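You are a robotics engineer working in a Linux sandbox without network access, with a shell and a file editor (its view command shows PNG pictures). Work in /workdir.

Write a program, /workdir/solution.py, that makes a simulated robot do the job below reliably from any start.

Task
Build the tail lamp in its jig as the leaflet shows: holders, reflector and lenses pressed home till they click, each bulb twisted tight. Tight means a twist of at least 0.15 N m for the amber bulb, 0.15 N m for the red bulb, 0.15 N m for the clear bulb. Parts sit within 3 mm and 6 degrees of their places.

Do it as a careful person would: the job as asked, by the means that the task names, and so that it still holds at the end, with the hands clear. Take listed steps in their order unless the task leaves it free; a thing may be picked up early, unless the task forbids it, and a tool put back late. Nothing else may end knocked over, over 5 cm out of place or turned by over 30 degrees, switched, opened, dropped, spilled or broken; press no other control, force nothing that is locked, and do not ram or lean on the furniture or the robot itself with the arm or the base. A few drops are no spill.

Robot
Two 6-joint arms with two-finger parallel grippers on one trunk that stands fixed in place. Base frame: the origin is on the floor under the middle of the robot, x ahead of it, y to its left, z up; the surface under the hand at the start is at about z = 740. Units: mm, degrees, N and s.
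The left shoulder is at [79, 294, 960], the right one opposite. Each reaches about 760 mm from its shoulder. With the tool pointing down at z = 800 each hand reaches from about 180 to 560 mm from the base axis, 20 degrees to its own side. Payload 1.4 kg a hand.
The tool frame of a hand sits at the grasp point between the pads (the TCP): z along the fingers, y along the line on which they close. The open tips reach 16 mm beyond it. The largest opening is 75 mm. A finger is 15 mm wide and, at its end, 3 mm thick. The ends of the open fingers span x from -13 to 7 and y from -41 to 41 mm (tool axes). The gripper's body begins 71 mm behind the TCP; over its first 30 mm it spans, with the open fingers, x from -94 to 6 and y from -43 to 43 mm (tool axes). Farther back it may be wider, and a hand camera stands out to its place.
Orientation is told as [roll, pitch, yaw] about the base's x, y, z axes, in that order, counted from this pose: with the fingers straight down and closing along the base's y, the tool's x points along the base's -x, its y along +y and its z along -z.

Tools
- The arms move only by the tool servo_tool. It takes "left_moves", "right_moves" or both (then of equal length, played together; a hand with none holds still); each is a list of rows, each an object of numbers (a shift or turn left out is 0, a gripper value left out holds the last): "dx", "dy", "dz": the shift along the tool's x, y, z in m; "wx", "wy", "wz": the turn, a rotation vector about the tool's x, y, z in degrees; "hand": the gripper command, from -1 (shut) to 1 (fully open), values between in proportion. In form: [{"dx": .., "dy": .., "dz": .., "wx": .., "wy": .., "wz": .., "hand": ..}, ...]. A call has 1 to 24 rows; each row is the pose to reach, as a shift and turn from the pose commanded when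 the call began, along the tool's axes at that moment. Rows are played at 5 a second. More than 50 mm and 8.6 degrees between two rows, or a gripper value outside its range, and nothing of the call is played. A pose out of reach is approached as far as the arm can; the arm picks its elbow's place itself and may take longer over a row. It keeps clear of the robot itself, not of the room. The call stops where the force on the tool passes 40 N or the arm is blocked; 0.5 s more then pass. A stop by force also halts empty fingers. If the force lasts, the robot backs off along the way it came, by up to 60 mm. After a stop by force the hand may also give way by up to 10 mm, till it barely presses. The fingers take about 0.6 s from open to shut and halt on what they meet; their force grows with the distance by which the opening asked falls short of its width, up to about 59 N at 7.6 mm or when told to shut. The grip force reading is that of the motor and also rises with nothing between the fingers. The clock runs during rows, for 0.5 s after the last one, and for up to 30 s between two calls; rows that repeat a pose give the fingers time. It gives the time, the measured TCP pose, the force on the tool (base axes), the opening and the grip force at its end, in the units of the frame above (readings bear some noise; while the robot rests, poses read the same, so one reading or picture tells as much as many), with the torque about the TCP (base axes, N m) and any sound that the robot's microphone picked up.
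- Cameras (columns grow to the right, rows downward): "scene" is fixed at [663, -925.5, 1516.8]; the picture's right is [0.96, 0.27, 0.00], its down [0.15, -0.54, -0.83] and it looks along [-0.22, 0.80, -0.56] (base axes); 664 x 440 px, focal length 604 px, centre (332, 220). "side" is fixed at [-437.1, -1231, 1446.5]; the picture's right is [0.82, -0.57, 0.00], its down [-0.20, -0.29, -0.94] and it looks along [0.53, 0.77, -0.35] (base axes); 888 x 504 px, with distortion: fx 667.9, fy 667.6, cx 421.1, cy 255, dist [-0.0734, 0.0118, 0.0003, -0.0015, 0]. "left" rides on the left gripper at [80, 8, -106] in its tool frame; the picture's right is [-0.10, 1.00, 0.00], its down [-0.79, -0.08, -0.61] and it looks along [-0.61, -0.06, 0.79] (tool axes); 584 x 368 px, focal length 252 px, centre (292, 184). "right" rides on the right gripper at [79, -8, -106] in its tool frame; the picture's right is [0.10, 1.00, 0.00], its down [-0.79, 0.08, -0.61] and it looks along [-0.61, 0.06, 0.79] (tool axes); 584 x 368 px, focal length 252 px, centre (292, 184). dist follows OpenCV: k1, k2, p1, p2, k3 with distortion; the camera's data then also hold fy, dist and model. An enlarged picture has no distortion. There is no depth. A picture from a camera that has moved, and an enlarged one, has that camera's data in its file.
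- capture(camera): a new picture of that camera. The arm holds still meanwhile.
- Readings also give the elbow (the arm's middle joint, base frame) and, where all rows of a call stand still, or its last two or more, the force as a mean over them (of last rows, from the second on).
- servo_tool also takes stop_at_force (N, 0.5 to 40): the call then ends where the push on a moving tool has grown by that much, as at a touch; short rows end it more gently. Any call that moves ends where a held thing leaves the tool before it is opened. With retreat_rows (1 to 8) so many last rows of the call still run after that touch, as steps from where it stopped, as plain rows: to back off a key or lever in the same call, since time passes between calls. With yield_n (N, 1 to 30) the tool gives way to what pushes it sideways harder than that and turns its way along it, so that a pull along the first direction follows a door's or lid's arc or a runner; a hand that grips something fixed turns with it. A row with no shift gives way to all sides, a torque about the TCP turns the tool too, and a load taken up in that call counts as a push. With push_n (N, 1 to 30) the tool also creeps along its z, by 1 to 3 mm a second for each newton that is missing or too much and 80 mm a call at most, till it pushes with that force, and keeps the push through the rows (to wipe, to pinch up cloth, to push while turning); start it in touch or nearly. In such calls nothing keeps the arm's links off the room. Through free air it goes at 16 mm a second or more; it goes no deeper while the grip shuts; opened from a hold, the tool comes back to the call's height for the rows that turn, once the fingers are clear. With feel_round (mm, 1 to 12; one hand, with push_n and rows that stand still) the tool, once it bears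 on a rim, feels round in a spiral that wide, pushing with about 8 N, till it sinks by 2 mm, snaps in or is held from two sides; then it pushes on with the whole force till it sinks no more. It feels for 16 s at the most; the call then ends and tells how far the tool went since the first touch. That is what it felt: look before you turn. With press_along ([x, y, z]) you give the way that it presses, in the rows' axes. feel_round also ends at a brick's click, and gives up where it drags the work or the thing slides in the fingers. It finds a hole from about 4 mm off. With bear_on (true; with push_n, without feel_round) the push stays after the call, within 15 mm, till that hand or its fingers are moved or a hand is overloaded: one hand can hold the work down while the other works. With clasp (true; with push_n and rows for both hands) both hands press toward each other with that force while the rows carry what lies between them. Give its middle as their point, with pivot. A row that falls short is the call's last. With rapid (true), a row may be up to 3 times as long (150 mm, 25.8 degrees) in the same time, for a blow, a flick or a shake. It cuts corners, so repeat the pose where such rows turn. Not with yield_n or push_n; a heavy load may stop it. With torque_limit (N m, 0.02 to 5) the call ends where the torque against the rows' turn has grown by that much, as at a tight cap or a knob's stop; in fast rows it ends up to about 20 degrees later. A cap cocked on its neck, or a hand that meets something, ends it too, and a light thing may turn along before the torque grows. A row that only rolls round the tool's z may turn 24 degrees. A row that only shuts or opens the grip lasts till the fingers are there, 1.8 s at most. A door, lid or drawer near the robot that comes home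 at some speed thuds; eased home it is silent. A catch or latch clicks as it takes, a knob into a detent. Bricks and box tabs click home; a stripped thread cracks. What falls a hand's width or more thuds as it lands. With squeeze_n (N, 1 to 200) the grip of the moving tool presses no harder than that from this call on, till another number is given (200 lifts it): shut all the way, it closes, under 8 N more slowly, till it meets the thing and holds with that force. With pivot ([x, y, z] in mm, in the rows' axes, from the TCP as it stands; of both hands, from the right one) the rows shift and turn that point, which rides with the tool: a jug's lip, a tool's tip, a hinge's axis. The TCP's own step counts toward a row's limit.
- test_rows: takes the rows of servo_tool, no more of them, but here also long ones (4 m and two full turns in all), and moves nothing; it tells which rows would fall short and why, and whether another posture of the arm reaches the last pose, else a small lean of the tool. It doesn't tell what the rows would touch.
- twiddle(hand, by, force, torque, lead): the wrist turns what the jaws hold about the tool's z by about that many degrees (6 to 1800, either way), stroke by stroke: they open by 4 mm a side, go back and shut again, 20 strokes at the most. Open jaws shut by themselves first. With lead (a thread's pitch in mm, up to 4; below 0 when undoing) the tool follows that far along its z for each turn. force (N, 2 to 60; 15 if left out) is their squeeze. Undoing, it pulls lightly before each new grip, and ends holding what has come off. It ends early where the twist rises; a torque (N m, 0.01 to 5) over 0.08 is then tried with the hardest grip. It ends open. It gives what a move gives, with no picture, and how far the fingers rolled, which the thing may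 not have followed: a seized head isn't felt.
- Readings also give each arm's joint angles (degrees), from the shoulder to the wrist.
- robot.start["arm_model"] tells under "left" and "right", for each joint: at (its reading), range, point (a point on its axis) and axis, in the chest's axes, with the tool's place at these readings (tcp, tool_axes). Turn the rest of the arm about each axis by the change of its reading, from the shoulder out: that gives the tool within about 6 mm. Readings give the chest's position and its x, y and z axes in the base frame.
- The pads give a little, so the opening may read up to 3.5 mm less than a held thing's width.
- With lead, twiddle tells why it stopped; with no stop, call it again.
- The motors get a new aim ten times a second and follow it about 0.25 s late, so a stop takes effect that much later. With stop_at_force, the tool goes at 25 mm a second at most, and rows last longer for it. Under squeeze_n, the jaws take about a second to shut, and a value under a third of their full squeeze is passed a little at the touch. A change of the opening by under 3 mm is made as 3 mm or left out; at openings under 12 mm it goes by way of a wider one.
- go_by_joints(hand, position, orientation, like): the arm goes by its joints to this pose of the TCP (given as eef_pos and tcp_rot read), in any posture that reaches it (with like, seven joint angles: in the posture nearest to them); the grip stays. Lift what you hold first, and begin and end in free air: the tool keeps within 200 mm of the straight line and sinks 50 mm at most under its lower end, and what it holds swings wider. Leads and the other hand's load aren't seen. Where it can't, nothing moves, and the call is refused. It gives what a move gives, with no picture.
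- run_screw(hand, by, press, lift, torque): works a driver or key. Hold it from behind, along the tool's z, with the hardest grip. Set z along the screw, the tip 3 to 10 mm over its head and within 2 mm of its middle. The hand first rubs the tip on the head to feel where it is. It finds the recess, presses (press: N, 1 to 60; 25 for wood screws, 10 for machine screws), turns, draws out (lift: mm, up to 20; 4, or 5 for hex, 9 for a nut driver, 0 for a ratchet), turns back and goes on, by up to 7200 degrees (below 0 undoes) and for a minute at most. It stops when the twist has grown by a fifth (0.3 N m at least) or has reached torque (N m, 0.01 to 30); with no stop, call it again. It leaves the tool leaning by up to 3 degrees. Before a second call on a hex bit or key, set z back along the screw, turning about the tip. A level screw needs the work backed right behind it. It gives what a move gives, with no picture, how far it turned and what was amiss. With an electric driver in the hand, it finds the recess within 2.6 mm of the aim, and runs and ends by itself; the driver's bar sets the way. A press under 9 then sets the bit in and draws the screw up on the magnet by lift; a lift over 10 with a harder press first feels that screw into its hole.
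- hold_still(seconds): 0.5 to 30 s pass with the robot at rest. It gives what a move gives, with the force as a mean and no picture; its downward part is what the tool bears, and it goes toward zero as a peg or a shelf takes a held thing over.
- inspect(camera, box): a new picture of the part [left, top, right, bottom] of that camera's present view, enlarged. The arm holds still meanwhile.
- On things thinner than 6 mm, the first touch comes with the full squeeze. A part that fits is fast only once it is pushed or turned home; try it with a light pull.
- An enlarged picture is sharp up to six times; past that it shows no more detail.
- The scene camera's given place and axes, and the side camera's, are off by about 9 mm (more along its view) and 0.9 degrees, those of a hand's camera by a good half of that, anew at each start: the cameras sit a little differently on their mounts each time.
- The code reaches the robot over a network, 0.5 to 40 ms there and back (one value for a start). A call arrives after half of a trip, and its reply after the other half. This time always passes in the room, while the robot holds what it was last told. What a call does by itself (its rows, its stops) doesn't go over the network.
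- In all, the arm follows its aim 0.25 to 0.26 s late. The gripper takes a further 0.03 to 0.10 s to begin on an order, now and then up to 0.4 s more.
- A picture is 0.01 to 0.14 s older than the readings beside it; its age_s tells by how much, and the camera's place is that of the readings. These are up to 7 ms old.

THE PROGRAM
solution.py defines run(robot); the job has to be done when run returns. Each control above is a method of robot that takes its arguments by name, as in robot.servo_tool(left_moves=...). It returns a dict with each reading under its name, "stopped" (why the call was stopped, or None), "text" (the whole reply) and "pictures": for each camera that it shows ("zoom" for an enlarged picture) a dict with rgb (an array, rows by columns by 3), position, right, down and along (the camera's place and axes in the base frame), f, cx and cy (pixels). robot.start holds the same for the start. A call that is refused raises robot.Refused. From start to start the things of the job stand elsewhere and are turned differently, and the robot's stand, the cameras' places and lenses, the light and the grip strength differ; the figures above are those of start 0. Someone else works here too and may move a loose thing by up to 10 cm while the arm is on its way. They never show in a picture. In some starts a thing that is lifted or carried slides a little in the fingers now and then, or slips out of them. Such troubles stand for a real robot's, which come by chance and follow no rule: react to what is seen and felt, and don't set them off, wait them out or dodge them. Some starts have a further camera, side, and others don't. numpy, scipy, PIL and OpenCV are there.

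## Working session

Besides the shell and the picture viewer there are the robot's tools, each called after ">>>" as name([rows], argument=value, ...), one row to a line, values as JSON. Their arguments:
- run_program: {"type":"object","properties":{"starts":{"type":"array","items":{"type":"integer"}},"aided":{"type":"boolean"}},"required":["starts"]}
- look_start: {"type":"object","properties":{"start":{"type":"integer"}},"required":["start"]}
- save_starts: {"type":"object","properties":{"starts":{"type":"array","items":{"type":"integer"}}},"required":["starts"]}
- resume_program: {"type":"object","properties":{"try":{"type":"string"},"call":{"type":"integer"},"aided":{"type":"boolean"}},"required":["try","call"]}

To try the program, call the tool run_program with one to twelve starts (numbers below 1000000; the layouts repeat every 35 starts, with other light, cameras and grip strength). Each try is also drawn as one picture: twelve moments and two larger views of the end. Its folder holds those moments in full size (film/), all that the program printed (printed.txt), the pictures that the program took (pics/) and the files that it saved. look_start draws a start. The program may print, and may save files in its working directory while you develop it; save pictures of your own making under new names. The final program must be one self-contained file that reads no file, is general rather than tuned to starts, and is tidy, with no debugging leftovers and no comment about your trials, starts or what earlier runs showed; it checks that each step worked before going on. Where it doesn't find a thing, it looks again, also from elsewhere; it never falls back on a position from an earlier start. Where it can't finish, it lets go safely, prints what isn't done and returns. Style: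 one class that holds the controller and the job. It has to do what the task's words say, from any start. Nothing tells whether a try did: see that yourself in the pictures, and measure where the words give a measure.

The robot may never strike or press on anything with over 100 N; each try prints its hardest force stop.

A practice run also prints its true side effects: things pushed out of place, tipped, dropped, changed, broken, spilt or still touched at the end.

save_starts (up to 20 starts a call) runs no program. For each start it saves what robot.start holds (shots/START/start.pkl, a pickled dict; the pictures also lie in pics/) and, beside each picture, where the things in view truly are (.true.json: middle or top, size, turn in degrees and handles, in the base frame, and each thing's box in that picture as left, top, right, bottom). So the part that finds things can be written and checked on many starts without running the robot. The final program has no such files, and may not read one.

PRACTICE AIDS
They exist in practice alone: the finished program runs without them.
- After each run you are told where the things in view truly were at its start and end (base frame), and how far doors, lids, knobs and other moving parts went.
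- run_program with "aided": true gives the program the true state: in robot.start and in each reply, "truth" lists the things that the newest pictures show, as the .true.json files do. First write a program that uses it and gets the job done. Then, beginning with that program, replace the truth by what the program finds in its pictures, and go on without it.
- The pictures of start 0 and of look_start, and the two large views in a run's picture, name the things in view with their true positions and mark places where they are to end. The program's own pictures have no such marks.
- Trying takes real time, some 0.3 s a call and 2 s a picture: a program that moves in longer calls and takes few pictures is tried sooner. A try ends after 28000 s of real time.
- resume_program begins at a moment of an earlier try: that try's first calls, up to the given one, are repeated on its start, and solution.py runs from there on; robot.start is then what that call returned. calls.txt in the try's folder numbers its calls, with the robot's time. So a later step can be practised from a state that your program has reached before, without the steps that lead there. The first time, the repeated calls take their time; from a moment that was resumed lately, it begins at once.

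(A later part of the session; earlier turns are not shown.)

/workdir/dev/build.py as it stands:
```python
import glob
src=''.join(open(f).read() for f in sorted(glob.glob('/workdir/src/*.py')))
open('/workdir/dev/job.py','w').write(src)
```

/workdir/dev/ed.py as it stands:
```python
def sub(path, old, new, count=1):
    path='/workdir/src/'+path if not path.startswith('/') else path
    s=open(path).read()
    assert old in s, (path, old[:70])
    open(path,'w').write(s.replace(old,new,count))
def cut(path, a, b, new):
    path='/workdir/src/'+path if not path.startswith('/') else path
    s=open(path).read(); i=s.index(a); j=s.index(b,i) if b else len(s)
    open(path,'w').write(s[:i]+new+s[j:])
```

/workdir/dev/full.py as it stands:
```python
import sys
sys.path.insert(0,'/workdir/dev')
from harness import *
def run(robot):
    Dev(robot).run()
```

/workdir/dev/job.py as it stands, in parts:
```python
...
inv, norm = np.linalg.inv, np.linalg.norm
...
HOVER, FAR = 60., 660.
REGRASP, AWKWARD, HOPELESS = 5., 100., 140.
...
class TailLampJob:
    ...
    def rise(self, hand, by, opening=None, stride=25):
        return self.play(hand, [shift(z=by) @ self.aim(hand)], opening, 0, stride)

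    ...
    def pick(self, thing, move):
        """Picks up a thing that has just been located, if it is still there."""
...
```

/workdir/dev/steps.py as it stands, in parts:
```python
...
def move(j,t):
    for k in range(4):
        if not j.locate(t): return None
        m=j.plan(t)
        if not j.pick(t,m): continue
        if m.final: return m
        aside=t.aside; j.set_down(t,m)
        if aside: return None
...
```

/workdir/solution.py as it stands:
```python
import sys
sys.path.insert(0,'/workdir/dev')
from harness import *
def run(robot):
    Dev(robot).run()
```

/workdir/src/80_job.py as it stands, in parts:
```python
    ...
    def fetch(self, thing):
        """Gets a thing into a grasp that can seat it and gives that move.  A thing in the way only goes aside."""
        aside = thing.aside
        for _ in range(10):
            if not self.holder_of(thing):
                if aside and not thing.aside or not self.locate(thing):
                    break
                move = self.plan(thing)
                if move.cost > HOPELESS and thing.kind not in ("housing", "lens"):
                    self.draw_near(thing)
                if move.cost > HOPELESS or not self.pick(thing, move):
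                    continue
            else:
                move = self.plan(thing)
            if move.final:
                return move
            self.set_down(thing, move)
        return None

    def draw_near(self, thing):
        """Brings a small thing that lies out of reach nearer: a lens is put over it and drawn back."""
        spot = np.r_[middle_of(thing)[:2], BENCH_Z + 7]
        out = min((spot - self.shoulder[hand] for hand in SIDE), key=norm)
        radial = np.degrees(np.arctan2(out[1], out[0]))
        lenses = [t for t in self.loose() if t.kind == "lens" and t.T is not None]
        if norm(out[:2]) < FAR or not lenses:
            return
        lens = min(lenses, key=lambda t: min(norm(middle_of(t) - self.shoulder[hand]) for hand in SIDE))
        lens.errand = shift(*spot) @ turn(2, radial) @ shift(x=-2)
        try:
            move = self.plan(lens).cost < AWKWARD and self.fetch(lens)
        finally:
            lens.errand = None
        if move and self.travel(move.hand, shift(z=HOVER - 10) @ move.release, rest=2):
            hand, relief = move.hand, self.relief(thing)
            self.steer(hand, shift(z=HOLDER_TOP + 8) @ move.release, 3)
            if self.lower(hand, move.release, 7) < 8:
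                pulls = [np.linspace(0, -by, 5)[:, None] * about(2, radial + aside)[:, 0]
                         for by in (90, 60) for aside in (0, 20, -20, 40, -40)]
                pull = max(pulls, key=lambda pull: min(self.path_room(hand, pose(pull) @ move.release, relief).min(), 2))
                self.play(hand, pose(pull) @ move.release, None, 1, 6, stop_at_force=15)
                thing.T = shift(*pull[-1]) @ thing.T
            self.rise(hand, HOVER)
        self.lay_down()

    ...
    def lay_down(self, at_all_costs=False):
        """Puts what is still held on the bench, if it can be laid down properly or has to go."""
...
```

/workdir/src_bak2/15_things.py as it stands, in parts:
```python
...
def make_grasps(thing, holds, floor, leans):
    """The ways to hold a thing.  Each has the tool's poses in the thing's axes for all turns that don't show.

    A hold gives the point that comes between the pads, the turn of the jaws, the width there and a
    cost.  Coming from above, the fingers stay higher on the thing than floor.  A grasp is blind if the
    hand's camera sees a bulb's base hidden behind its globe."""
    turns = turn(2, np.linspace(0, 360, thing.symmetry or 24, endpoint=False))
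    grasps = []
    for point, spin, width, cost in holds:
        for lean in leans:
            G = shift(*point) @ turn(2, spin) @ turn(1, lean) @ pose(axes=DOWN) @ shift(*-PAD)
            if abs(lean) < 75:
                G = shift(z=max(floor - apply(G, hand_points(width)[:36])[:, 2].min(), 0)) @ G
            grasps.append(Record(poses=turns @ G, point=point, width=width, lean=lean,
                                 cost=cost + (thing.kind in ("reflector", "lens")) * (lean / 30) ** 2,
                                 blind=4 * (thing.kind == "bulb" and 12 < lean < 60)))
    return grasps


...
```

```bash
cd /workdir; python3 dev/build.py; cp dev/full.py solution.py; cat src/70_seating.py
```

```text
    # ------------------------------------------------------------ seating the parts

    def lamp_shift(self, view):
        """By what motion the jig and the lamp in it lie off their known place in a view, if they show."""
        lamp = self.jig
        if self.housing.home:
            shape = join(lamp.shape, moved(self.housing.shape, inv(lamp.T) @ self.housing.T))
            lamp = Record(**{**vars(lamp), "shape": shape, "members": [self.housing]})
        tools = self.links(view.hand, view.joints + np.eye(7, 6) * JOINT_PLAY)[0]
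        J = between(lamp.T, tools[6] @ inv(tools[:6]) @ lamp.T)
        fit = self.refit(view, lamp, lamp.T, J.T @ J + np.diag(np.square([1.3, 1.3, 1.3, .4, .4, .3])), 5)
        return fit.T @ inv(lamp.T) if fit and fit.found > .5 else None

    def line_up(self, thing, hand):
        """The tool's pose that seats the held thing, as one picture shows both.

        Where the housing hides the jig, the jig's surveyed place will do."""
        places = np.array([self.seat(thing), self.tool(hand) @ thing.grip])
        view = self.picture(hand, np.vstack(apply(places, thing.corners)), 2.2)
        self.check_grip(view)
        off = self.lamp_shift(view)
        if off is None:
            off = self.lamp_shift(self.picture(hand))
        if off is None and thing is self.housing:
            off = np.eye(4)
        return None if off is None else self.upright(hand, off @ places[0])

    def approach(self, thing, move):
        """Brings the held thing to just over its seat and gives the tool's pose that seats it."""
        hand, fit = move.hand, FITS[thing.kind]
        for _ in range(4):
            goal = self.line_up(thing, hand) if self.still_holds(hand) else None
            if goal is None or angle_between(goal[:3, 2], move.release[:3, 2]) > 14:
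                break
            miss = between(shift(z=fit.entry + 6) @ goal, self.tool(hand))
            if norm(miss[:3]) < 6 and norm(miss[3:]) < 5:
                return goal
            climb = goal[2, 3] + fit.hover - self.aim(hand)[2, 3]
            if climb > 8:
                self.rise(hand, climb)
            if not (self.steer(hand, shift(z=fit.hover) @ goal, 3) and self.steer(hand, shift(z=fit.entry + 6) @ goal, 3)):
                self.rise(hand, 12)
        return None

    def press(self, hand, thing):
        """Presses a part straight down, harder and harder, till it clicks or gives way without a click."""
        fit, start, level = FITS[thing.kind], self.aim(hand), self.height(hand)
        for load in range(10, fit.press + 12, 4):
            gone = level - self.height(hand) > 2 * fit.catch + 3.5
            if self.clicks or gone or self.force(hand)[2] > fit.press or self.bear(hand, start, load):
                break
        thing.snapped |= self.clicks > 0

    def shows_lamp_raised(self, view, by):
        """Whether a view shows the lamp so much higher rather than in the jig."""
        places = [self.housing.T, shift(z=by) @ self.housing.T]
        fits = [self.refit(view, self.housing, T, self.spread(self.housing, T, 2.5, 3.5, 1.5, 1)) for T in places]
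        low, high = (fit.found if fit else 0 for fit in fits)
        return high > max(low + .1, .45)

    def caught(self, hand):
        """Whether the held bulb has been right in, so that the lamp rises with it.  It is then put back down."""
        bulb, lift = self.held[hand], FITS["bulb"].entry + 8
        seated = shift(z=self.seat(bulb)[2, 3] - (self.aim(hand) @ bulb.grip)[2, 3]) @ self.aim(hand)
        self.steer(hand, shift(z=lift) @ seated, 4)
        if not self.shows_lamp_raised(self.picture(hand), self.height(hand) - seated[2, 3]):
            return False
        self.lower(hand, shift(z=-5) @ seated)
        return True

    def leave(self, thing, hand):
        """Lets go of a thing in its seat."""
        self.ease(hand)
        self.let_go(hand, FITS[thing.kind].gap)
        thing.T = shift(z=FITS[thing.kind].catch) @ self.seat(thing)
        return True

    def insert(self, thing, move):
        """Brings the held thing into its seat, presses it if it has to click, and lets go of it there.

        Where it stays on the rim, it is not pressed, which would tilt it against its neighbours, but lined
        up anew and then tried a little to each side.  A bulb swings between the pads at such a touch, so it
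        gets only one try from each grasp."""
        hand, fit = move.hand, FITS[thing.kind]
        if not self.travel(hand, shift(z=fit.hover) @ move.release, rest=2):
            return False
        offsets = np.vstack([np.zeros((2, 3)), ring(fit.play, 0, n=4)[[1, 3, 0, 2]], np.zeros((1, 3)), ring(1.6 * fit.play, 0, n=4)])
        for attempt, (x, y, _) in enumerate(offsets[thing.tries - 1:thing.tries] if thing.kind == "bulb" else offsets):
            goal = None if self.popped else self.approach(thing, move)
            if goal is None:
                break
            self.steer(hand, shift(x, y, fit.entry + 2.5) @ goal, 2.5)
            self.clicks = 0
            left = self.lower(hand, shift(x, y, fit.catch - 5) @ goal) + fit.catch - 5
            inside = left < (fit.entry + fit.catch) / 2 or thing.kind == "bulb" and self.caught(hand)
            if fit.press and (self.clicks or left < (fit.entry + fit.catch) / 2 + 1.2 + attempt / 4):
                self.press(hand, thing)
            if self.still_holds(hand) and (thing.snapped or inside and (fit.entry > 10 or attempt > 5)):
                return self.leave(thing, hand)
            self.steer(hand, shift(z=fit.entry + 6) @ goal, 4)
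        self.rise(hand, fit.hover)
        return False

    def push_home(self, thing):
        """Presses on a part in its seat with the fingertips.  Tells whether it was felt at about its height."""
        relief, top = self.relief(), self.seat(thing)[:3, 3]
        top[2] = under(relief[0], top)
        T = shift(*top) @ turn(2, np.arange(0, 360, 15))[:, None] @ turn(1, np.arange(-36, 37, 12)) @ pose(axes=DOWN) @ shift(z=-16)
        T = T.reshape(-1, 4, 4)
        costs = {hand: self.tool_costs(hand, shift(z=4) @ T, 6, relief) for hand in SIDE}
        hand = min(costs, key=lambda hand: costs[hand].min())
        goal = T[costs[hand].argmin()]
        if not self.travel(hand, shift(z=40) @ goal, 17, 2):
            return False
        off = self.lamp_shift(self.picture(hand))
        goal = goal if off is None else off @ goal
        self.steer(hand, shift(z=14) @ goal, 3)
        self.clicks = 0
        felt = 1 < self.lower(hand, shift(z=-9) @ goal) < 15
        if felt:
            self.press(hand, thing)
        self.rise(hand, HOVER)
        return felt

    def sight_seated(self, view, thing, expected):
        """The fit of a thing that is expected in its seat, with the lamp's shift in that view, if both show."""
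        off = self.lamp_shift(view)
        if off is None:
            return None
        for spread in ((1.2, 1.8, 1.5, 1), (3.5, 3, 7, 3)):
            fit = self.refit(view, thing, off @ expected, self.spread(thing, expected, *spread))
            if fit and fit.found > .55 and fit.colour > .3:
                fit.T, fit.off = self.untwisted(thing, fit.T, expected), off
                return fit
        return None

    def sightings_of(self, thing, expected):
        """The fits of a thing that is expected in its seat, from one side after the other."""
        hand = "left" if self.jig.T[1, 3] > 0 else "right"
        hand = min(SIDE, key=lambda h: (norm(self.aim(h)[:3, 3] - self.parking(h)[:3, 3]) < 60, h != hand))
        for yaw in (None, -60 * SIDE[hand], 40 * SIDE[hand]):
            view = self.look(hand, self.jig.T[:3, 3], 240, apply(self.jig.T, self.jig.corners), yaw, opening=FULL_OPEN)
            fit = self.sight_seated(view, thing, expected)
            if fit:
                yield fit

    def check_housing(self):
        """Looks at the housing and notes whether it sits in the jig."""
        housing, housing.home = self.housing, False
        for fit in self.sightings_of(housing, self.jig.T):
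            if np.less(self.apart(housing, fit.T, fit.off @ self.jig.T), (3, 2.5)).all():
                housing.T = self.jig.T @ step(between(fit.off @ self.jig.T, fit.T) * (.6, .6, 0, 0, 0, .6))
                housing.home = True
                break
        return housing.home

    def left_standing(self, thing):
        """Whether a part that was let go in its seat is still seen there, straight or not."""
        if thing is self.housing or thing.T is None or self.holder_of(thing) or self.apart(thing, thing.T, self.seat(thing))[0] > 12:
            return False
        fit = next(self.sightings_of(thing, thing.T), None)
        if fit and self.apart(thing, fit.T, fit.off @ self.seat(thing))[1] > 7:
            thing.T = inv(fit.off) @ fit.T
        return bool(fit)

    def overhead(self, thing, longest=0):
        """The easiest grasp from above of a seated thing, and how far it can turn clockwise from there."""
        relief, moves = self.relief(thing), []
        for hand in SIDE:
            for grasp in (grasp for grasp in thing.grasps if abs(grasp.lean) <= 36 and grasp.seating < HOPELESS):
                poses = grasp.poses[::-1]
                cost = worst = self.tool_costs(hand, thing.T @ poses, grasp.width, relief) + abs(grasp.lean) / 12
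                for k in range(longest // 15 + 1):
                    worst = np.maximum(worst, np.roll(cost, -k))
                    if k >= 2 or not longest:
                        moves.append(Record(hand=hand, grasp=grasp, grip=inv(poses[worst.argmin()]), skew=0,
                                            stroke=15 * k, cost=worst.min() + longest / (15 * k or 1)))
        return min(moves, key=lambda move: move.cost)

    def take_seated(self, thing, move):
        """Grips a thing that stands in its seat.  Where it doesn't show time and again, the lamp tells its place."""
        standing, opening = thing.T, min(move.grasp.width + 30, FULL_OPEN)
        if not self.travel(move.hand, shift(z=40) @ standing @ inv(move.grip), opening, 2):
            return False
        view = self.picture(move.hand, self.surroundings(thing, 30))
        fit = self.sight_seated(view, thing, standing)
        off = self.lamp_shift(view) if not fit and thing.tries > 3 else None
        if not fit and off is None:
            self.failed += [self.aim(move.hand)] * 2
            return False
        seen = fit.T if fit else off @ standing
        thing.T = shift(*apply(seen, move.grasp.point) - apply(standing, move.grasp.point)) @ standing
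        return self.take(thing, move)

    def reseat(self, thing):
        """Takes a thing that stands in its seat with a straighter grasp, and seats it anew."""
        move = self.overhead(thing)
        move.release = self.seat(thing) @ inv(move.grip)
        if not self.take_seated(thing, move):
            return False
        if thing.kind == "bulb" and self.caught(move.hand):
            return self.leave(thing, move.hand)
        return self.insert(thing, move)

    def twist(self, hand, angles, **options):
        """Turns the held bulb clockwise.  The hand bears on it meanwhile, which keeps the holder from turning along."""
        axis = shift(*apply(self.aim(hand) @ self.held[hand].grip, (0, 0, GLOBE_Z)))
        return self.play(hand, axis @ turn(2, -np.array(angles)) @ inv(axis) @ self.aim(hand), None, 1, load=BEARING, **options)

    def tighten(self, bulb):
        """Twists a bulb that stands in its holder, stroke by stroke, till it is felt to bear the torque.

        A stop that comes before the thread can have run out has to be felt twice."""
        standing, turned = bulb.T, 0
        for _ in range(7):
            move = self.overhead(bulb, 165)
            if not self.take_seated(bulb, move):
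                bulb.T = standing
                return False
            hand, start, torque = move.hand, self.tool(move.hand), 0
            self.bear(hand, start, BEARING / 2)
            self.bear(hand, start, BEARING)
            if self.twist(hand, np.arange(5, move.stroke - 9, 5), torque_limit=TIGHT + .03):
                self.bear(hand, self.tool(hand), BEARING)
                for _ in range(10):
                    self.twist(hand, [.9])
                    torque = self.reading[hand + "_moment"][2] - WRIST_FRICTION
                    if torque > TIGHT + .02:
                        break
            turned += norm(between(start, self.tool(hand))[3:])
            self.ease(hand)
            self.let_go(hand)
            bulb.T = standing
            if torque >= TIGHT:
                if turned > 60:
                    return True
                turned = 60
        return False
```

```bash
cd /workdir; cat src/15_things.py
```

```text
# ---------------------------------------------------------------- colours and things

# Ranges of log(red / green), log(blue / green) and log(brightness), all against the bench top.
COLOURS = {
    "brown": ((.12, .55), (-.4, .15), (-2.2, -.45)),
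    "black": ((-.2, .1), (-.05, .5), (-4, -.7)),
    "wood": ((.1, .4), (-.6, -.12), (-1, .4)),
    "white": ((-.15, .05), (.07, .4), (-.6, 1)),
    "pale": ((-.15, .1), (-.15, .3), (-.5, 1)),
    "green": ((-2, -.25), (-1.2, .1), (-2.5, .5)),
    "blue": ((-2, -.15), (.35, 2), (-2.5, .5)),
    "yellow": ((0, .3), (-4, -.62), (-2, .6)),
    "amber": ((.33, .8), (-4, -.62), (-2, .6)),
    "red": ((.58, 3), (-.25, .6), (-2.5, .5)),
    "clear": ((-.2, .04), (.06, .3), (-.65, 1)),
    "metal": ((-.2, .1), (.03, .3), (-1, 1)),
    "amber glass": ((.09, .65), (-1.6, -.085), (-1.3, .6)),
    "red glass": ((.1, 1.6), (-.09, .2), (-1.6, .5)),
    "clear glass": ((-.2, .02), (.03, .3), (-.7, 1)),
}


# How the parts go in, in the leaflet's order: the heights over its seat at which a part clears its neighbours,
# clears the rim and catches, its play to the sides, the gap that the jaws have room to open by, the most that
# it is pressed with, and by how many degrees it may lie askew between the open jaws.
FITS = {"housing": Record(hover=40, entry=11, catch=0, play=3.6, gap=JAW_GAP, press=0, skew=0),
        "holder": Record(hover=40, entry=12, catch=6, play=3.2, gap=2.6, press=27, skew=24),
        "bulb": Record(hover=40, entry=12, catch=0, play=2.4, gap=JAW_GAP, press=0, skew=26),
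        "reflector": Record(hover=34, entry=4, catch=1, play=2, gap=3, press=33, skew=24),
        "lens": Record(hover=72, entry=6, catch=1, play=2, gap=3, press=33, skew=14)}


def alike(one, other):
    """Whether two colours can be taken for each other."""
    return all(a[0] < b[1] - .05 and b[0] < a[1] - .05 for a, b in zip(COLOURS[one], COLOURS[other]))


def make_thing(kind, colour, shape, symmetry, tilts=(0,), falls=()):
    """symmetry tells in how many turns about its z it looks the same; 0 stands for round.

    It rests at one of the tilts, or after a fall at one of the falls."""
    corners = np.vstack([body.corners for body in shape.solids])
    middle = (corners.min(0) + corners.max(0)) / 2
    rests = []
    for tilt in tilts + falls:
        T = turn(1, tilt) @ shift(*-middle)
        rests.append(shift(z=-apply(T, corners)[:, 2].min()) @ T)
    return Record(kind=kind, colour=colour, shape=shape, symmetry=symmetry, rests=rests[:len(tilts)], all_rests=rests,
                  corners=corners, middle=middle, radius=norm(corners - middle, axis=1).max(),
                  T=None, errand=None, home=False, snapped=False, aside=False, tries=0, moves=0)


def make_grasps(thing, hold, width, leans, floor=-np.inf, cost=0., seats=True):
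    """The ways to grip a thing.  Each has the tool's poses in the thing's axes for all turns that don't show.

    The hold's origin comes between the pads, which close along its y.  Coming from above, the fingers
    stay higher on the thing than floor.  A grasp is worse for seating where the hand's camera sees a
    bulb's base hidden behind its globe."""
    turns = turn(2, np.linspace(0, 360, thing.symmetry or 24, endpoint=False))
    grasps = []
    for lean in leans:
        G = hold @ turn(1, lean) @ pose(axes=DOWN) @ shift(*-PAD)
        if abs(lean) < 75:
            G = shift(z=max(floor - apply(G, hand_points(width)[:36])[:, 2].min(), 0)) @ G
        grasps.append(Record(poses=turns @ G, point=hold[:3, 3], width=width, lean=lean,
                             cost=cost + (thing.kind in ("reflector", "lens")) * (lean / 30) ** 2 * seats,
                             seating=4 * (thing.kind == "bulb" and lean > 12) if seats else 999))
    return grasps


def list_things():
    things = {"jig": make_thing("jig", "brown", jig_shape(), 1),
              "leaflet": make_thing("leaflet", "white", leaflet_shape(), 1),
              "board": make_thing("board", "wood", board_shape(), 1),
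              "housing": make_thing("housing", "black", housing_shape(), 1)}
    for colour in LAMP_COLOURS:
        things[colour + " lens"] = make_thing("lens", colour + " glass", lens_shape(colour), 4, falls=(90, 180))
    for colour in HOLDER_COLOURS:
        things[colour + " holder"] = make_thing("holder", colour, holder_shape(colour), 0, (0, 101.6, 73.1, 88), (180,))
    things["reflector"] = make_thing("reflector", "red", reflector_shape(), 2, falls=(90, 180))
    for colour in LAMP_COLOURS:
        things[colour + " bulb"] = make_thing("bulb", colour, bulb_shape(colour), 0, (81,))
    # The holds that can't seat a part serve to bring it nearer (by a socket's walls, by the ends, by the upper
    # edge) or to turn it right way up after a fall.
    overturning = (-180, -132, -120, -90, 90, 120, 132)
    holds = {"housing": [(shift(x, 0, 10) @ turn(2, spin), 57.6, range(-36, 37, 12), 2.5, abs(x) / 30)
                         for x in (0, -30, 30) for spin in (0, 180)]
                        + [(shift(x, 0, 20) @ turn(2, spin), 47.5, (-54, -48, -36), DECK - .5, 6, False)
                           for x in SOCKET_X[1:] for spin in (90, -90)],
             "holder": [(shift(z=25), 25.6, range(-72, 73, 6), 19),
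                        (shift(z=25), 29.5, range(-114, -77, 6), 19, 0, False),
                        (shift(z=17), 31, [*range(-150, -119, 6), *range(78, 127, 6)], 19, 0, False)]
                       + [(shift(z=15) @ turn(0, s), HOLDER_TOP, [0], -np.inf, 5, False) for s in (90, -90)],
             "bulb": [(shift(z=GLOBE_Z), 2 * GLOBE_R, range(-132, 133, 6))]
                     + [(shift(z=23.5) @ turn(0, s) @ shift(z=3), 47, [0], -np.inf, 5, False) for s in (90, -90)],
             "reflector": [(shift(z=10), 45.6, range(-48, 49, 12), 5.3),
                           (shift(z=10) @ turn(2, 90), 30, range(-48, 49, 12), 5.3, .3),
                           (shift(z=5), 45.6, overturning, -np.inf, 1, False)],
             "lens": [(shift(z=38), 56, range(-48, 49, 12)), (shift(-12, 0, 46), 56, (-60, -54, -48), 0, 3, False),
                      (shift(-19, 0, 49), 56, [-64], 0, 6, False), (shift(z=26), 56, overturning, -np.inf, 1, False)]}
    for name, thing in things.items():
        thing.name = name
        thing.grasps = [grasp for hold in holds.get(thing.kind, ()) for grasp in make_grasps(thing, *hold)]
    return things


def askew(thing, point, degrees):
    """A thing's pose when it is turned on the spot about one of its points."""
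    spot = shift(*apply(thing.T, point))
    return spot @ turn(2, degrees) @ inv(spot) @ thing.T


def middle_of(thing):
    return apply(thing.T, thing.middle)


def painted(view, thing, T):
    """For each of a thing's colours, the pixels that would show it."""
    labels, names, eye = np.zeros(view.size[::-1], np.uint8), [None], apply(inv(T), view.T[:3, 3])
    patches = [p for p in thing.shape.patches if p.colour and (hasattr(p, "planes") or eye[2] > p.corners[0, 2])]
    to_camera = inv(view.T) @ T
    for patch in sorted(patches, key=lambda p: round(p.corners.mean(0) @ T[2, :3], 2)):
        if patch.colour not in names:
            names.append(patch.colour)
        fill(labels, project(view, apply(to_camera, patch.corners)), names.index(patch.colour))
    return {name: labels == k for k, name in enumerate(names) if name}


def covered(view, T, points):
    """The pixels behind the hull of those points that lie before the camera."""
    area, X = np.zeros(view.size[::-1], np.uint8), apply(inv(view.T) @ T, points)
    if (X[:, 2] > 20).any():
        fill(area, project(view, X[X[:, 2] > 20]))
    return area > 0


def grown(mask, by):
    return cv2.dilate(mask.astype(np.uint8), np.ones((2 * by + 1, 2 * by + 1), np.uint8)) > 0
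```

```bash
cd /workdir/dev; python3 - <<'EOF'
from ed import *
sub('15_things.py','''    grasps = []
    for lean in leans:
''','''    point, grasps = hold[:3, 3] * (1 if thing.symmetry == 1 else (0, 0, 1)), []
    for lean in leans:
''')
sub('15_things.py','point=hold[:3, 3], width','point=point, width')
sub('80_job.py','''                if move.cost > HOPELESS and thing.kind not in ("housing", "lens"):
                    self.draw_near(thing)
                if move.cost > HOPELESS or not self.pick(thing, move):
''','''                if move.cost > HOPELESS and not self.draw_near(thing):
                    break
                if move.cost > HOPELESS or not self.pick(thing, move):
''')
sub('80_job.py','''        """Brings a small thing that lies out of reach nearer: a lens is put over it and drawn back."""''',
'''        """Brings a small thing that lies out of reach nearer: a lens is put over it and drawn back.

        Tells whether that was worth trying."""''')
sub('80_job.py','''        if norm(out[:2]) < FAR or not lenses:
            return
''','''        if thing.kind in ("housing", "lens") or norm(out[:2]) < FAR or not lenses:
            return False
''')
sub('80_job.py','''            self.rise(hand, HOVER)
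        self.lay_down()
''','''            self.rise(hand, HOVER)
        self.lay_down()
        return bool(move)
''')
EOF
cd ..; python3 dev/build.py; cp dev/full.py solution.py; sed -n 1,48p src/80_job.py; grep -n "def draw_near" -A3 dev/harness.py; cat dev/harness.py | head -80
```

```text
    # ------------------------------------------------------------ the job

    def fetch(self, thing):
        """Gets a thing into a grasp that can seat it and gives that move.  A thing in the way only goes aside."""
        aside = thing.aside
        for _ in range(10):
            if not self.holder_of(thing):
                if aside and not thing.aside or not self.locate(thing):
                    break
                move = self.plan(thing)
                if move.cost > HOPELESS and not self.draw_near(thing):
                    break
                if move.cost > HOPELESS or not self.pick(thing, move):
                    continue
            else:
                move = self.plan(thing)
            if move.final:
                return move
            self.set_down(thing, move)
        return None

    def draw_near(self, thing):
        """Brings a small thing that lies out of reach nearer: a lens is put over it and drawn back.

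        Tells whether that was worth trying."""
        spot = np.r_[middle_of(thing)[:2], BENCH_Z + 7]
        out = min((spot - self.shoulder[hand] for hand in SIDE), key=norm)
        radial = np.degrees(np.arctan2(out[1], out[0]))
        lenses = [t for t in self.loose() if t.kind == "lens" and t.T is not None]
        if thing.kind in ("housing", "lens") or norm(out[:2]) < FAR or not lenses:
            return False
        lens = min(lenses, key=lambda t: min(norm(middle_of(t) - self.shoulder[hand]) for hand in SIDE))
        lens.errand = shift(*spot) @ turn(2, radial) @ shift(x=-2)
        try:
            move = self.plan(lens).cost < AWKWARD and self.fetch(lens)
        finally:
            lens.errand = None
        if move and self.travel(move.hand, shift(z=HOVER - 10) @ move.release, rest=2):
            hand, relief = move.hand, self.relief(thing)
            self.steer(hand, shift(z=HOLDER_TOP + 8) @ move.release, 3)
            if self.lower(hand, move.release, 7) < 8:
                pulls = [np.linspace(0, -by, 5)[:, None] * about(2, radial + aside)[:, 0]
                         for by in (90, 60) for aside in (0, 20, -20, 40, -40)]
                pull = max(pulls, key=lambda pull: min(self.path_room(hand, pose(pull) @ move.release, relief).min(), 2))
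                self.play(hand, pose(pull) @ move.release, None, 1, 6, stop_at_force=15)
                thing.T = shift(*pull[-1]) @ thing.T
            self.rise(hand, HOVER)
from devtools import *
import os,traceback
LOG=open('log.txt','a',buffering=1)
def say(*a,show=False):
    print(*a,file=LOG)
    if show: print(*a)
class Dev(TailLampJob):
    truth={}; npic=0; ncall=0; JITTER=0
    def call(s,name,**kw):
        r=super().call(name,**kw); s.ncall+=1
        for t in r.get('truth') or []: s.truth[t['name']]=t
        if name=='test_rows' and 'short' in r['text']: say('  test',r['text'][:120])
        if 'clock' in r and name not in('capture','inspect'):
            h='left' if 'left_moves' in kw or kw.get('hand')=='left' else 'right'
            o=' '.join(f'{k[:4]}{v}' for k,v in kw.items() if not k.endswith('_moves')); n=len(kw.get(h+'_moves',[]))
            extra=[l.replace('the force on the tool changed by as much as was asked; the commanded pose now lies on the row\'s line, as far','FORCE..')[:150] for l in r['text'].splitlines() if not l.startswith(('clock','left_','right_','chest','truth','left joints','right joints'))]
            extra=[l.split('..')[0] for l in extra]
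            say(f"  #{s.ncall} t{r['clock']:.0f} {h[0]}{name if name!='servo_tool' else n} {o} at{s.tool(h)[:3,3]} F{np.array(r[h+'_wrist_force'])} M{r[h+'_moment'][2]} w{r[h+'_width']} g{r[h+'_grip_force']:.0f}",' | '.join(extra)[:400])
        return r
    def refit(s,view,thing,T,cov,starts=3):
        f=super().refit(view,thing,T,cov,starts)
        if starts==1: return f
        tr=s.truth.get(NAMES.get(thing.name,thing.name))
        say(f' refit {thing.name}',None if not f else f"q{f.quality:.2f} found{f.found:.2f} col{f.colour:.2f} n{f.count} d{(apply(f.T,thing.middle)-apply(T,thing.middle))} rot{between(T,f.T)[3:]}",f'#{s.ncall}',f"true{tr['centre']} tilt{tr['tilt']} mine{apply(f.T,thing.middle)}" if tr and f else '')
        if f:
            view.items=getattr(view,'items',[])+[(Record(edges=f.points),f.T,f.hits)]; os.makedirs('ov',exist_ok=True); cv2.imwrite(f'ov/{s.ncall:03d}.png',dots(view,view.items))
        return f
    def snap(s,view,kind):
        os.makedirs('cases',exist_ok=True)
        d={k:getattr(s,k) for k in 'joint_offset arm_offset mount tint shoulder chest wanted truth ncall'.split()}
        d['view']={k:getattr(view,k) for k in 'hand f centre size width joints'.split()}; d['png']=cv2.imencode('.png',view.rgb)[1]
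        d['things']={n:{k:getattr(t,k) for k in ('T','home','grip','anchor','width') if hasattr(t,k)} for n,t in s.things.items()}
        d['held']={h:t and t.name for h,t in s.held.items()}; d['lean']=s.held[view.hand].grasp.lean
        pickle.dump(d,open(f'cases/{s.ncall:04d}{kind}.pkl','wb'))
    def check_grip(s,view):
        s.snap(view,'g'); t=s.held[view.hand]; a=t.anchor; f=super().check_grip(view)
        if t.anchor is not a: say(f' SLID {t.name} {between(inv(a),inv(t.anchor))} #{s.ncall}')
        return f
    def line_up(s,thing,hand):
        g=super().line_up(thing,hand); tr=s.truth.get(NAMES.get(thing.name,thing.name)); hs=s.truth.get('tail lamp housing')
        if g is None: say(' lineup None'); return g
        if s.JITTER and FITS[thing.kind].press:
            if not hasattr(thing,'jit'): a=np.random.uniform(0,6.28); thing.jit=s.JITTER*np.array([np.cos(a),np.sin(a),0]); say(' JITTER',thing.jit)
            g=shift(*thing.jit)@g
        est=apply(s.aim(hand)*0+s.tool(hand)@thing.grip,thing.middle)-apply(g@thing.grip,thing.middle); msg=''
        if tr and hs and thing is not s.housing:
            frame=pose(np.array(hs['centre'])-(0,0,12),s.jig.T[:3,:3]); true=np.array(tr['centre'])-apply(frame@inv(s.housing.T)@s.seat(thing),thing.middle); msg=f"err{est-true} ttilt{tr['tilt']}"
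        say(f" lineup {thing.name} est{est} tilt{angle_between((s.tool(hand)@thing.grip)[:3,2],(0,0,1)):.0f} {msg} #{s.ncall}"); return g
    def accept(s,thing,fit,least):
        ok=TailLampJob.accept(thing,fit,least); t=s.truth.get(NAMES.get(thing.name,thing.name))
        say(f' accept {thing.name} {ok}',None if not fit else f"q{fit.quality:.2f} at{apply(fit.T,thing.middle)} tilt{angle_between(fit.T[:3,2],(0,0,1)):.0f}", '' if not(t and fit) else f"err{apply(fit.T,thing.middle)-t['centre']} ttilt{t['tilt']}",f'#{s.ncall}')
        return ok
    def which_way_up(s,lens,view,fit):
        f=super().which_way_up(lens,view,fit); say(f' wayup q{fit.quality:.2f} z{fit.T[:3,2]} ->',f and f'q{f.quality:.2f} z{f.T[:3,2]} rings{ring_strength(view,f.T):.2f}'); return f
    def lower(s,hand,goal,force=10):
        r=super().lower(hand,goal,force); say(f' lower left{r:.1f} {s.held[hand] and s.held[hand].name}'); return r
    def attempt(s,action,*a):
        def g(*a):
            try: return action(*a)
            except Exception: say(traceback.format_exc(),show=True); raise
        g.__name__=action.__name__
        return super().attempt(g,*a)
    def plan(s,thing):
        m=super().plan(thing); say(f" plan {thing.name} {m.hand} lean{m.grasp.lean} cost{m.cost:.1f} final={m.final} skew{getattr(m,'skew',0):.0f} to{m.release[:3,3]}"); return m
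    def save(s,name='state.pkl'):
        pickle.dump({k:v for k,v in s.__dict__.items() if k not in('robot','reading')}|{'start':s.robot.start},open(name,'wb'))
    def restore(s,path):
        d=pickle.load(open(path,'rb')); st=d.pop('start'); fresh=s.things; s.__dict__.update(d); s.reading=s.robot.start
        for n,t in s.things.items():
            t.tries=t.moves=0; t.errand=None
            if not hasattr(t,'snapped'): t.snapped=t.home and t.kind in ('holder','lens','reflector')
            t.rests=fresh[n].all_rests if t.rests is t.all_rests else fresh[n].rests
            for k in ('all_rests','grasps')+(() if n=='housing' else ('shape','corners')):
                if hasattr(fresh[n],k): setattr(t,k,getattr(fresh[n],k))
        s.housing=s.things['housing']
        for t in s.things.values():
            if t.home and t.T is not None and t is not s.housing: s.housing.shape=join(s.housing.shape,moved(t.shape,inv(s.housing.T)@t.T)); t.T=None
        real=s.robot
        class R:
            start=st
```

>>> run_program(starts=[121,156,191], aided=true)

```text
start 121: the program ran to its end; ended at 787 s after 574 calls; force stops 0; side effects: none; picture: runs/053_start121/film.png
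truly, at the start (base frame, mm): tail lamp housing middle [522.0, 464.0, 752.0], turned -81.0 degrees; green bulb holder middle [757.0, -39.0, 755.0], turned -127.0 degrees; blue bulb holder middle [548.0, 88.0, 763.0], turned 129.0 degrees; yellow bulb holder middle [432.0, 2.0, 755.0], turned -37.0 degrees; amber bulb middle [486.0, -131.0, 761.0], turned 97.0 degrees; red bulb middle [479.0, -214.0, 751.0], turned 138.0 degrees; clear bulb middle [557.0, -32.0, 751.0], turned -127.0 degrees; red reflector middle [577.0, -270.0, 747.0], turned -85.0 degrees; amber lens middle [621.0, 336.0, 768.0], turned 167.0 degrees; red lens middle [415.0, 365.0, 768.0], turned 70.0 degrees; clear lens middle [411.0, 499.0, 768.0], turned 128.0 degrees; orange lead middle [377.0, -405.0, 743.0]; orange plug middle [356.0, -503.0, 747.0], turned -180.0 degrees; orange plug middle [398.0, -503.0, 747.0], turned 180.0 degrees; white lead middle [465.0, -405.0, 743.0]; white plug middle [444.0, -503.0, 747.0], turned -180.0 degrees
truly, at the end (base frame, mm): tail lamp housing middle [550.0, 151.0, 760.0], turned -90.0 degrees; green bulb holder middle [550.0, 237.0, 769.0], turned -162.0 degrees; blue bulb holder middle [550.0, 175.0, 769.0], turned 10.0 degrees; yellow bulb holder middle [550.0, 112.0, 769.0], turned -87.0 degrees; amber bulb middle [550.0, 236.0, 792.0], turned 58.0 degrees; red bulb middle [550.0, 175.0, 792.0], turned 122.0 degrees; clear bulb middle [550.0, 112.0, 792.0], turned 125.0 degrees; red reflector middle [550.0, 57.0, 773.0], turned -91.0 degrees; amber lens middle [550.0, 237.0, 795.0], turned 90.0 degrees; red lens middle [550.0, 175.0, 795.0], turned -90.0 degrees; clear lens middle [550.0, 113.0, 795.0], turned -90.0 degrees; orange lead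 middle [377.0, -405.0, 743.0]; orange plug middle [356.0, -503.0, 747.0], turned -180.0 degrees; orange plug middle [398.0, -503.0, 747.0], turned 180.0 degrees; white lead middle [465.0, -405.0, 743.0]; white plug middle [444.0, -503.0, 747.0], turned -180.0 degrees
The tail lamp is built.

start 156: the program ran to its end; ended at 866 s after 619 calls; force stops 0; side effects: none; picture: runs/053_start156/film.png
truly, at the start (base frame, mm): tail lamp housing middle [522.0, 464.0, 752.0], turned -81.0 degrees; green bulb holder middle [757.0, -39.0, 755.0], turned -127.0 degrees; blue bulb holder middle [548.0, 88.0, 763.0], turned 129.0 degrees; yellow bulb holder middle [432.0, 2.0, 755.0], turned -37.0 degrees; amber bulb middle [486.0, -131.0, 761.0], turned 97.0 degrees; red bulb middle [479.0, -214.0, 751.0], turned 138.0 degrees; clear bulb middle [557.0, -32.0, 751.0], turned -127.0 degrees; red reflector middle [577.0, -270.0, 747.0], turned -85.0 degrees; amber lens middle [621.0, 336.0, 768.0], turned 167.0 degrees; red lens middle [415.0, 365.0, 768.0], turned 70.0 degrees; clear lens middle [411.0, 499.0, 768.0], turned 128.0 degrees; orange lead middle [377.0, -405.0, 743.0]; orange plug middle [356.0, -503.0, 747.0], turned -180.0 degrees; orange plug middle [398.0, -503.0, 747.0], turned 180.0 degrees; white lead middle [465.0, -405.0, 743.0]; white plug middle [444.0, -503.0, 747.0], turned -180.0 degrees
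truly, at the end (base frame, mm): tail lamp housing middle [550.0, 150.0, 760.0], turned -90.0 degrees; green bulb holder middle [550.0, 235.0, 769.0], turned -145.0 degrees; blue bulb holder middle [550.0, 173.0, 769.0], turned -143.0 degrees; yellow bulb holder middle [550.0, 111.0, 769.0], turned -50.0 degrees; amber bulb middle [550.0, 235.0, 792.0], turned 82.0 degrees; red bulb middle [550.0, 173.0, 792.0], turned 140.0 degrees; clear bulb middle [550.0, 111.0, 792.0], turned 119.0 degrees; red reflector middle [550.0, 56.0, 773.0], turned -90.0 degrees; amber lens middle [550.0, 236.0, 795.0], turned 90.0 degrees; red lens middle [550.0, 174.0, 795.0], turned -90.0 degrees; clear lens middle [550.0, 112.0, 795.0], turned 180.0 degrees; orange lead middle [377.0, -405.0, 743.0]; orange plug middle [356.0, -503.0, 747.0], turned -180.0 degrees; orange plug middle [398.0, -503.0, 747.0], turned 180.0 degrees; white lead middle [465.0, -405.0, 743.0]; white plug middle [444.0, -503.0, 747.0], turned -180.0 degrees
The tail lamp is built.

start 191: the program ran to its end; ended at 841 s after 604 calls; force stops 0; side effects: none; picture: runs/053_start191/film.png
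truly, at the start (base frame, mm): tail lamp housing middle [522.0, 464.0, 752.0], turned -81.0 degrees; green bulb holder middle [757.0, -39.0, 755.0], turned -127.0 degrees; blue bulb holder middle [548.0, 88.0, 763.0], turned 129.0 degrees; yellow bulb holder middle [432.0, 2.0, 755.0], turned -37.0 degrees; amber bulb middle [486.0, -131.0, 761.0], turned 97.0 degrees; red bulb middle [479.0, -214.0, 751.0], turned 138.0 degrees; clear bulb middle [557.0, -32.0, 751.0], turned -127.0 degrees; red reflector middle [577.0, -270.0, 747.0], turned -85.0 degrees; amber lens middle [621.0, 336.0, 768.0], turned 167.0 degrees; red lens middle [415.0, 365.0, 768.0], turned 70.0 degrees; clear lens middle [411.0, 499.0, 768.0], turned 128.0 degrees; orange lead middle [377.0, -405.0, 743.0]; orange plug middle [356.0, -503.0, 747.0], turned -180.0 degrees; orange plug middle [398.0, -503.0, 747.0], turned 180.0 degrees; white lead middle [465.0, -405.0, 743.0]; white plug middle [444.0, -503.0, 747.0], turned -180.0 degrees
truly, at the end (base frame, mm): tail lamp housing middle [550.0, 150.0, 760.0], turned -90.0 degrees; green bulb holder middle [550.0, 236.0, 769.0], turned -124.0 degrees; blue bulb holder middle [550.0, 174.0, 769.0], turned -3.0 degrees; yellow bulb holder middle [550.0, 112.0, 769.0], turned 117.0 degrees; amber bulb middle [550.0, 236.0, 792.0], turned 61.0 degrees; red bulb middle [550.0, 174.0, 792.0], turned 127.0 degrees; clear bulb middle [550.0, 112.0, 792.0], turned 120.0 degrees; red reflector middle [550.0, 56.0, 773.0], turned 90.0 degrees; amber lens middle [550.0, 236.0, 795.0], turned 90.0 degrees; red lens middle [550.0, 174.0, 795.0], turned -90.0 degrees; clear lens middle [550.0, 112.0, 795.0], turned 90.0 degrees; orange lead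 middle [377.0, -405.0, 743.0]; orange plug middle [356.0, -503.0, 747.0], turned -180.0 degrees; white lead middle [465.0, -405.0, 743.0]; orange plug middle [398.0, -503.0, 747.0], turned 180.0 degrees; white plug middle [444.0, -503.0, 747.0], turned -180.0 degrees
The tail lamp is built.
```

```bash
cd /workdir; dev/sm.sh 053; cat src/20_arms.py
```

```text
== 053_start121 The tail lamp is built.
plan green holder right lean0 cost999.0; plan red lens left lean0 cost37.1; plan red lens right lean-64 cost32.0; pick yellow holder! #260; insert clear lens x3 
== 053_start156 The tail lamp is built.
plan green holder right lean0 cost999.0; plan red lens left lean0 cost37.4; plan red lens right lean-64 cost32.2; insert green holder x3; caught ! #298; insert amber bulb! #300; install amber bulb! #300; insert reflector x3; insert clear lens x3 
== 053_start191 The tail lamp is built.
plan green holder right lean0 cost999.0; plan red lens left lean0 cost37.5; plan red lens right lean-64 cost32.4; plan red lens right lean-64 cost32.3; caught ! #295; insert amber bulb! #297; install amber bulb! #297; insert reflector x3; pick amber lens! #512 


class TailLampJob:
    """The controller of both arms and the job."""

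    def __init__(self, robot):
        self.robot, self.reading = robot, robot.start
        self.chest = np.array(robot.start["chest position"], float)
        self.shoulder = {h: self.chest + np.r_[robot.start["arm_model"][h]["point"][0][:2], 0] for h in SIDE}
        self.joint_offset = {h: np.zeros(6) for h in SIDE}
        self.arm_offset = {h: np.zeros(3) for h in SIDE}
        self.mount = {h: camera_mount(h) for h in SIDE}
        self.wanted = {h: self.read_pose(h) for h in SIDE}
        self.commanded = dict(self.wanted)
        self.sense = {h: np.zeros(6) for h in SIDE}
        self.tint = {h: np.ones(3) for h in SIDE}
        self.held = {h: None for h in SIDE}
        self.rounds = {h: 0 for h in SIDE}
        self.clicks, self.popped = 0, False
        self.taken, self.failed = [], []
        self.sightings, self.solved = [], np.zeros(30)
        self.things = list_things()
        self.jig, self.housing = self.things["jig"], self.things["housing"]

    # ------------------------------------------------------------ kinematics

    def links(self, hand, q):
        """arm_links for the true arm at the motors' angles q."""
        return arm_links(hand, self.shoulder[hand] + self.arm_offset[hand], q + self.joint_offset[hand])

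    def joints_for(self, hand, T):
        """The motors' angles that put the tool truly at the poses T."""
        return arm_joints(hand, self.shoulder[hand] + self.arm_offset[hand], T) - self.joint_offset[hand]

    def bulk(self, hand, T, points):
        """Points of the hand and points round the wrist at the true tool poses T."""
        _, _, end, wrist = self.links(hand, self.joints_for(hand, T))
        centre = T[..., :3, 3] - T[..., :3, :3] @ WRIST_TO_TCP
        balls = np.stack([end, centre, centre - 50 * wrist[..., 0], centre + 55 * wrist[..., 0]], -2)
        balls = balls[..., None, :] + 42 * np.vstack([np.eye(3), -np.eye(3)])
        return np.concatenate([apply(T, points), balls.reshape(T.shape[:-2] + (24, 3))], -2)

    def margin(self, hand, T):
        """About how many degrees the arm keeps from its joints' ends and its trunk at the true tool poses T."""
        q = self.joints_for(hand, T)
        inside = np.minimum(q - JOINT_LOW, JOINT_HIGH - q).min(-1)
        stretch = q[..., 2] + self.joint_offset[hand][2] - JOINT_LOW[2] + 4
        x, y, z = np.moveaxis(self.bulk(hand, T, HAND_CORNERS) - self.chest, -1, 0)
        slab = np.maximum(x - SLAB_FRONT, z - SLAB_TOP).min(-1)
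        posts = np.minimum(np.maximum(x - 145, np.abs(y) - 15), np.maximum(np.hypot(x - 60, np.abs(y) - 300) - 73, z - 84))
        return np.minimum.reduce([inside, stretch, slab - 5, posts.min(-1) / 2.5 + 2])

    def read_pose(self, hand):
        axes = Rotation.from_euler("xyz", self.reading[hand + "_tcp_rot"], degrees=True).as_matrix()
        return pose(self.reading[hand + "_eef_pos"], axes @ DOWN)

    def true_pose(self, hand, T):
        return self.links(hand, arm_joints(hand, self.shoulder[hand], T))[0]

    def motor_pose(self, hand, T):
        return arm_links(hand, self.shoulder[hand], self.joints_for(hand, T))[0]

    def tool(self, hand):
        """Where the tool truly is."""
        return self.true_pose(hand, self.read_pose(hand))

    def aim(self, hand):
        """Where the tool is truly meant to be."""
        return self.true_pose(hand, self.wanted[hand])

    def width(self, hand):
        return self.reading[hand + "_width"]

    def force(self, hand):
        return np.array(self.reading[hand + "_wrist_force"])

    def height(self, hand):
        """How high the tool is; the arm bends under a load, which the motors don't tell."""
        return self.tool(hand)[2, 3] + FLEX * self.force(hand)[2]

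    # ------------------------------------------------------------ moving

    def call(self, name, **arguments):
        reply = getattr(self.robot, name)(**arguments)
        if "clock" in reply:
            self.reading = reply
            heard = " ".join(line for line in reply["text"].splitlines() if line.startswith("heard"))
            self.clicks += "snap" in heard or "click" in heard
            self.popped |= "pop" in heard
        return reply

    def play(self, hand, path, opening=None, rest=0, stride=40., load=0, **options):
        """Moves through the true tool poses of a path.  Gives the reason if it was stopped.

        Each joint is commanded ahead by the angle that its friction holds it back, and by the angle
        that it gives when the pads bear straight down with the load."""
        shoulder, wanted = self.shoulder[hand], self.wanted[hand]
        poses = subdivide(wanted, [self.motor_pose(hand, T) for T in path], stride, 7.2)
        ahead, q, slowed = [], arm_joints(hand, shoulder, wanted), paced(hand, shoulder, wanted, poses)
        rest += 4 * (len(slowed) > len(poses))
        for T in slowed:
            q, before = arm_joints(hand, shoulder, T), q
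            self.sense[hand] = np.clip(self.sense[hand] + (q - before) / .04, -1, 1)
            heights = (arm_links(hand, shoulder, q + np.eye(7, 6) / 100)[0] @ np.r_[PAD, 1])[:, 2]
            torques = load * np.degrees(heights[6] - heights[:6]) / 10
            ahead.append(arm_links(hand, shoulder, q + friction(q) * self.sense[hand] + torques / STIFFNESS)[0])
        ahead = subdivide(self.commanded[hand], ahead, 49, 8.5)
        ahead += (ahead or [self.commanded[hand]])[-1:] * rest
        self.wanted[hand], stopped = (poses or [wanted])[-1], None
        for first in range(0, len(ahead), 24):
            rows = self.rows(hand, ahead[first:first + 24], opening)
            reply = self.call("servo_tool", **{hand + "_moves": rows}, **options)
            self.commanded[hand] = ahead[first:first + 24][-1]
            stopped = reply["stopped"] or ("out of reach" if "out of reach" in reply["text"] else None)
            if stopped:
                break
        if stopped:
            self.take_stock(hand, slack=True)
        return stopped

    def rows(self, hand, poses, opening=None):
        steps = between(self.commanded[hand], np.array(poses)) * (.001, .001, .001, 1, 1, 1)
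        for before, spin in zip(steps[:, 3:], steps[1:, 3:]):
            if norm(spin - before) > 180:
                spin -= 360 * unit(spin)
        grip = {} if opening is None else {"hand": float(np.clip(2 * opening / FULL_OPEN - 1, -1, 1))}
        return [dict(zip(("dx", "dy", "dz", "wx", "wy", "wz"), d), **grip) for d in steps.tolist()]

    def in_reach(self, hand, path):
        """Asks the robot whether it can follow a path of true tool poses."""
        poses = self.motor_pose(hand, np.array(path)[::-(len(path) // 25 + 1)][::-1])
        return "fall short" not in self.call("test_rows", **{hand + "_moves": self.rows(hand, poses)})["text"]

    def take_stock(self, hand, slack=False):
        """Goes on from where the arm has come to rest, in free air or after a stop."""
        self.wanted[hand] = self.read_pose(hand)
        self.sense[hand] = self.sense[hand] * (not slack)
        q = arm_joints(hand, self.shoulder[hand], self.wanted[hand])
        self.commanded[hand] = arm_links(hand, self.shoulder[hand], q + friction(q) * self.sense[hand])[0]

    def joint_path(self, hand, start, goal):
        a, b = self.joints_for(hand, start), self.joints_for(hand, goal)
        d = between(start, goal)
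        n = int(max(np.abs(b - a).max() / 7, norm(d[3:]) / 7, norm(d[:3]) / 34)) + 1
        return self.links(hand, a + (b - a) * np.arange(1, n + 1)[:, None] / n)[0]

    # ------------------------------------------------------------ pictures

    def picture(self, hand, points=None, pad=1.15):
        """A picture from a hand's camera, enlarged to the given points if there are any."""
        self.take_stock(hand)
        shown = self.robot.start["pictures"][hand]
        size = np.array(shown["rgb"].shape[1::-1])
        box = None
        if points is not None:
            whole = Record(f=shown["f"], centre=np.array([shown["cx"], shown["cy"]]))
            u = np.clip(project(whole, apply(inv(self.tool(hand) @ self.mount[hand]), points)), 0, size)
            half = size / 2 * max((np.ptp(u, axis=0) / size).max() * pad, .2)
            if half[0] < .45 * size[0]:
                middle = np.clip((u.min(0) + u.max(0)) / 2, half, size - half)
                box = [int(v) for v in np.r_[middle - half, middle + half].round()]
        if box:
            shot = self.call("inspect", camera=hand, box=box)["pictures"]["zoom"]
        else:
            shot = self.call("capture", camera=hand)["pictures"][hand]
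        return self.make_view(hand, shot, self.width(hand))

    def make_view(self, hand, shot, width):
        axes = Rotation.from_matrix(np.array([shot["right"], shot["down"], shot["along"]]).T).as_matrix()
        rgb = np.asarray(shot["rgb"])
        view = Record(hand=hand, rgb=rgb, f=shot["f"], centre=np.array([shot["cx"], shot["cy"]]) - .5,
                      size=np.array(rgb.shape[1::-1]), width=width, colours={}, found=0,
                      smooth=cv2.GaussianBlur(rgb.astype(np.float32), (0, 0), .6 + shot["f"] / 2000),
                      joints=arm_joints(hand, self.shoulder[hand], pose(shot["position"], axes) @ inv(camera_mount(hand))))
        self.place_view(view)
        return view

    def place_view(self, view):
        """Sets a view's camera pose and the mask of the hand itself from the present calibration."""
        view.T = self.links(view.hand, view.joints)[0] @ self.mount[view.hand]
        mask, to_camera = np.zeros(view.size[::-1], np.uint8), inv(self.mount[view.hand])
        sections = ((16.5, -5, 3.2), (1, -19, 6.2), (-11, -30, 8.5), (-45, -70, 23.5), (-66, -90, 25))
        for s in (-1, 1):
            for pair in zip(sections, sections[1:]):
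                corners = [(x, s * (view.width / 2 + y), z) for z, back, thick in pair
                           for x, y in ((back, 0), (6.5, 0), (6.5, thick))]
                fill(mask, project(view, apply(to_camera, corners)))
        fill(mask, project(view, apply(to_camera, np.vstack([rect(50, 63, z, -43) for z in (-62, -100)]))))
        grow = 2 * int(1.5 + view.f / 250) + 1
        view.mask = cv2.dilate(mask, np.ones((grow, grow), np.uint8)) > 0

    def viewpoint(self, hand, point, distance, yaw, pitch, roll=0, raised=16):
        """The tool pose that puts a point so many degrees above the middle of the picture."""
        axes = about(2, yaw) @ about(1, pitch) @ about(0, roll) @ DOWN
        sight = self.mount[hand] @ turn(0, raised) @ (0, 0, distance, 1)
        return pose(point - axes @ sight[:3], axes)
```

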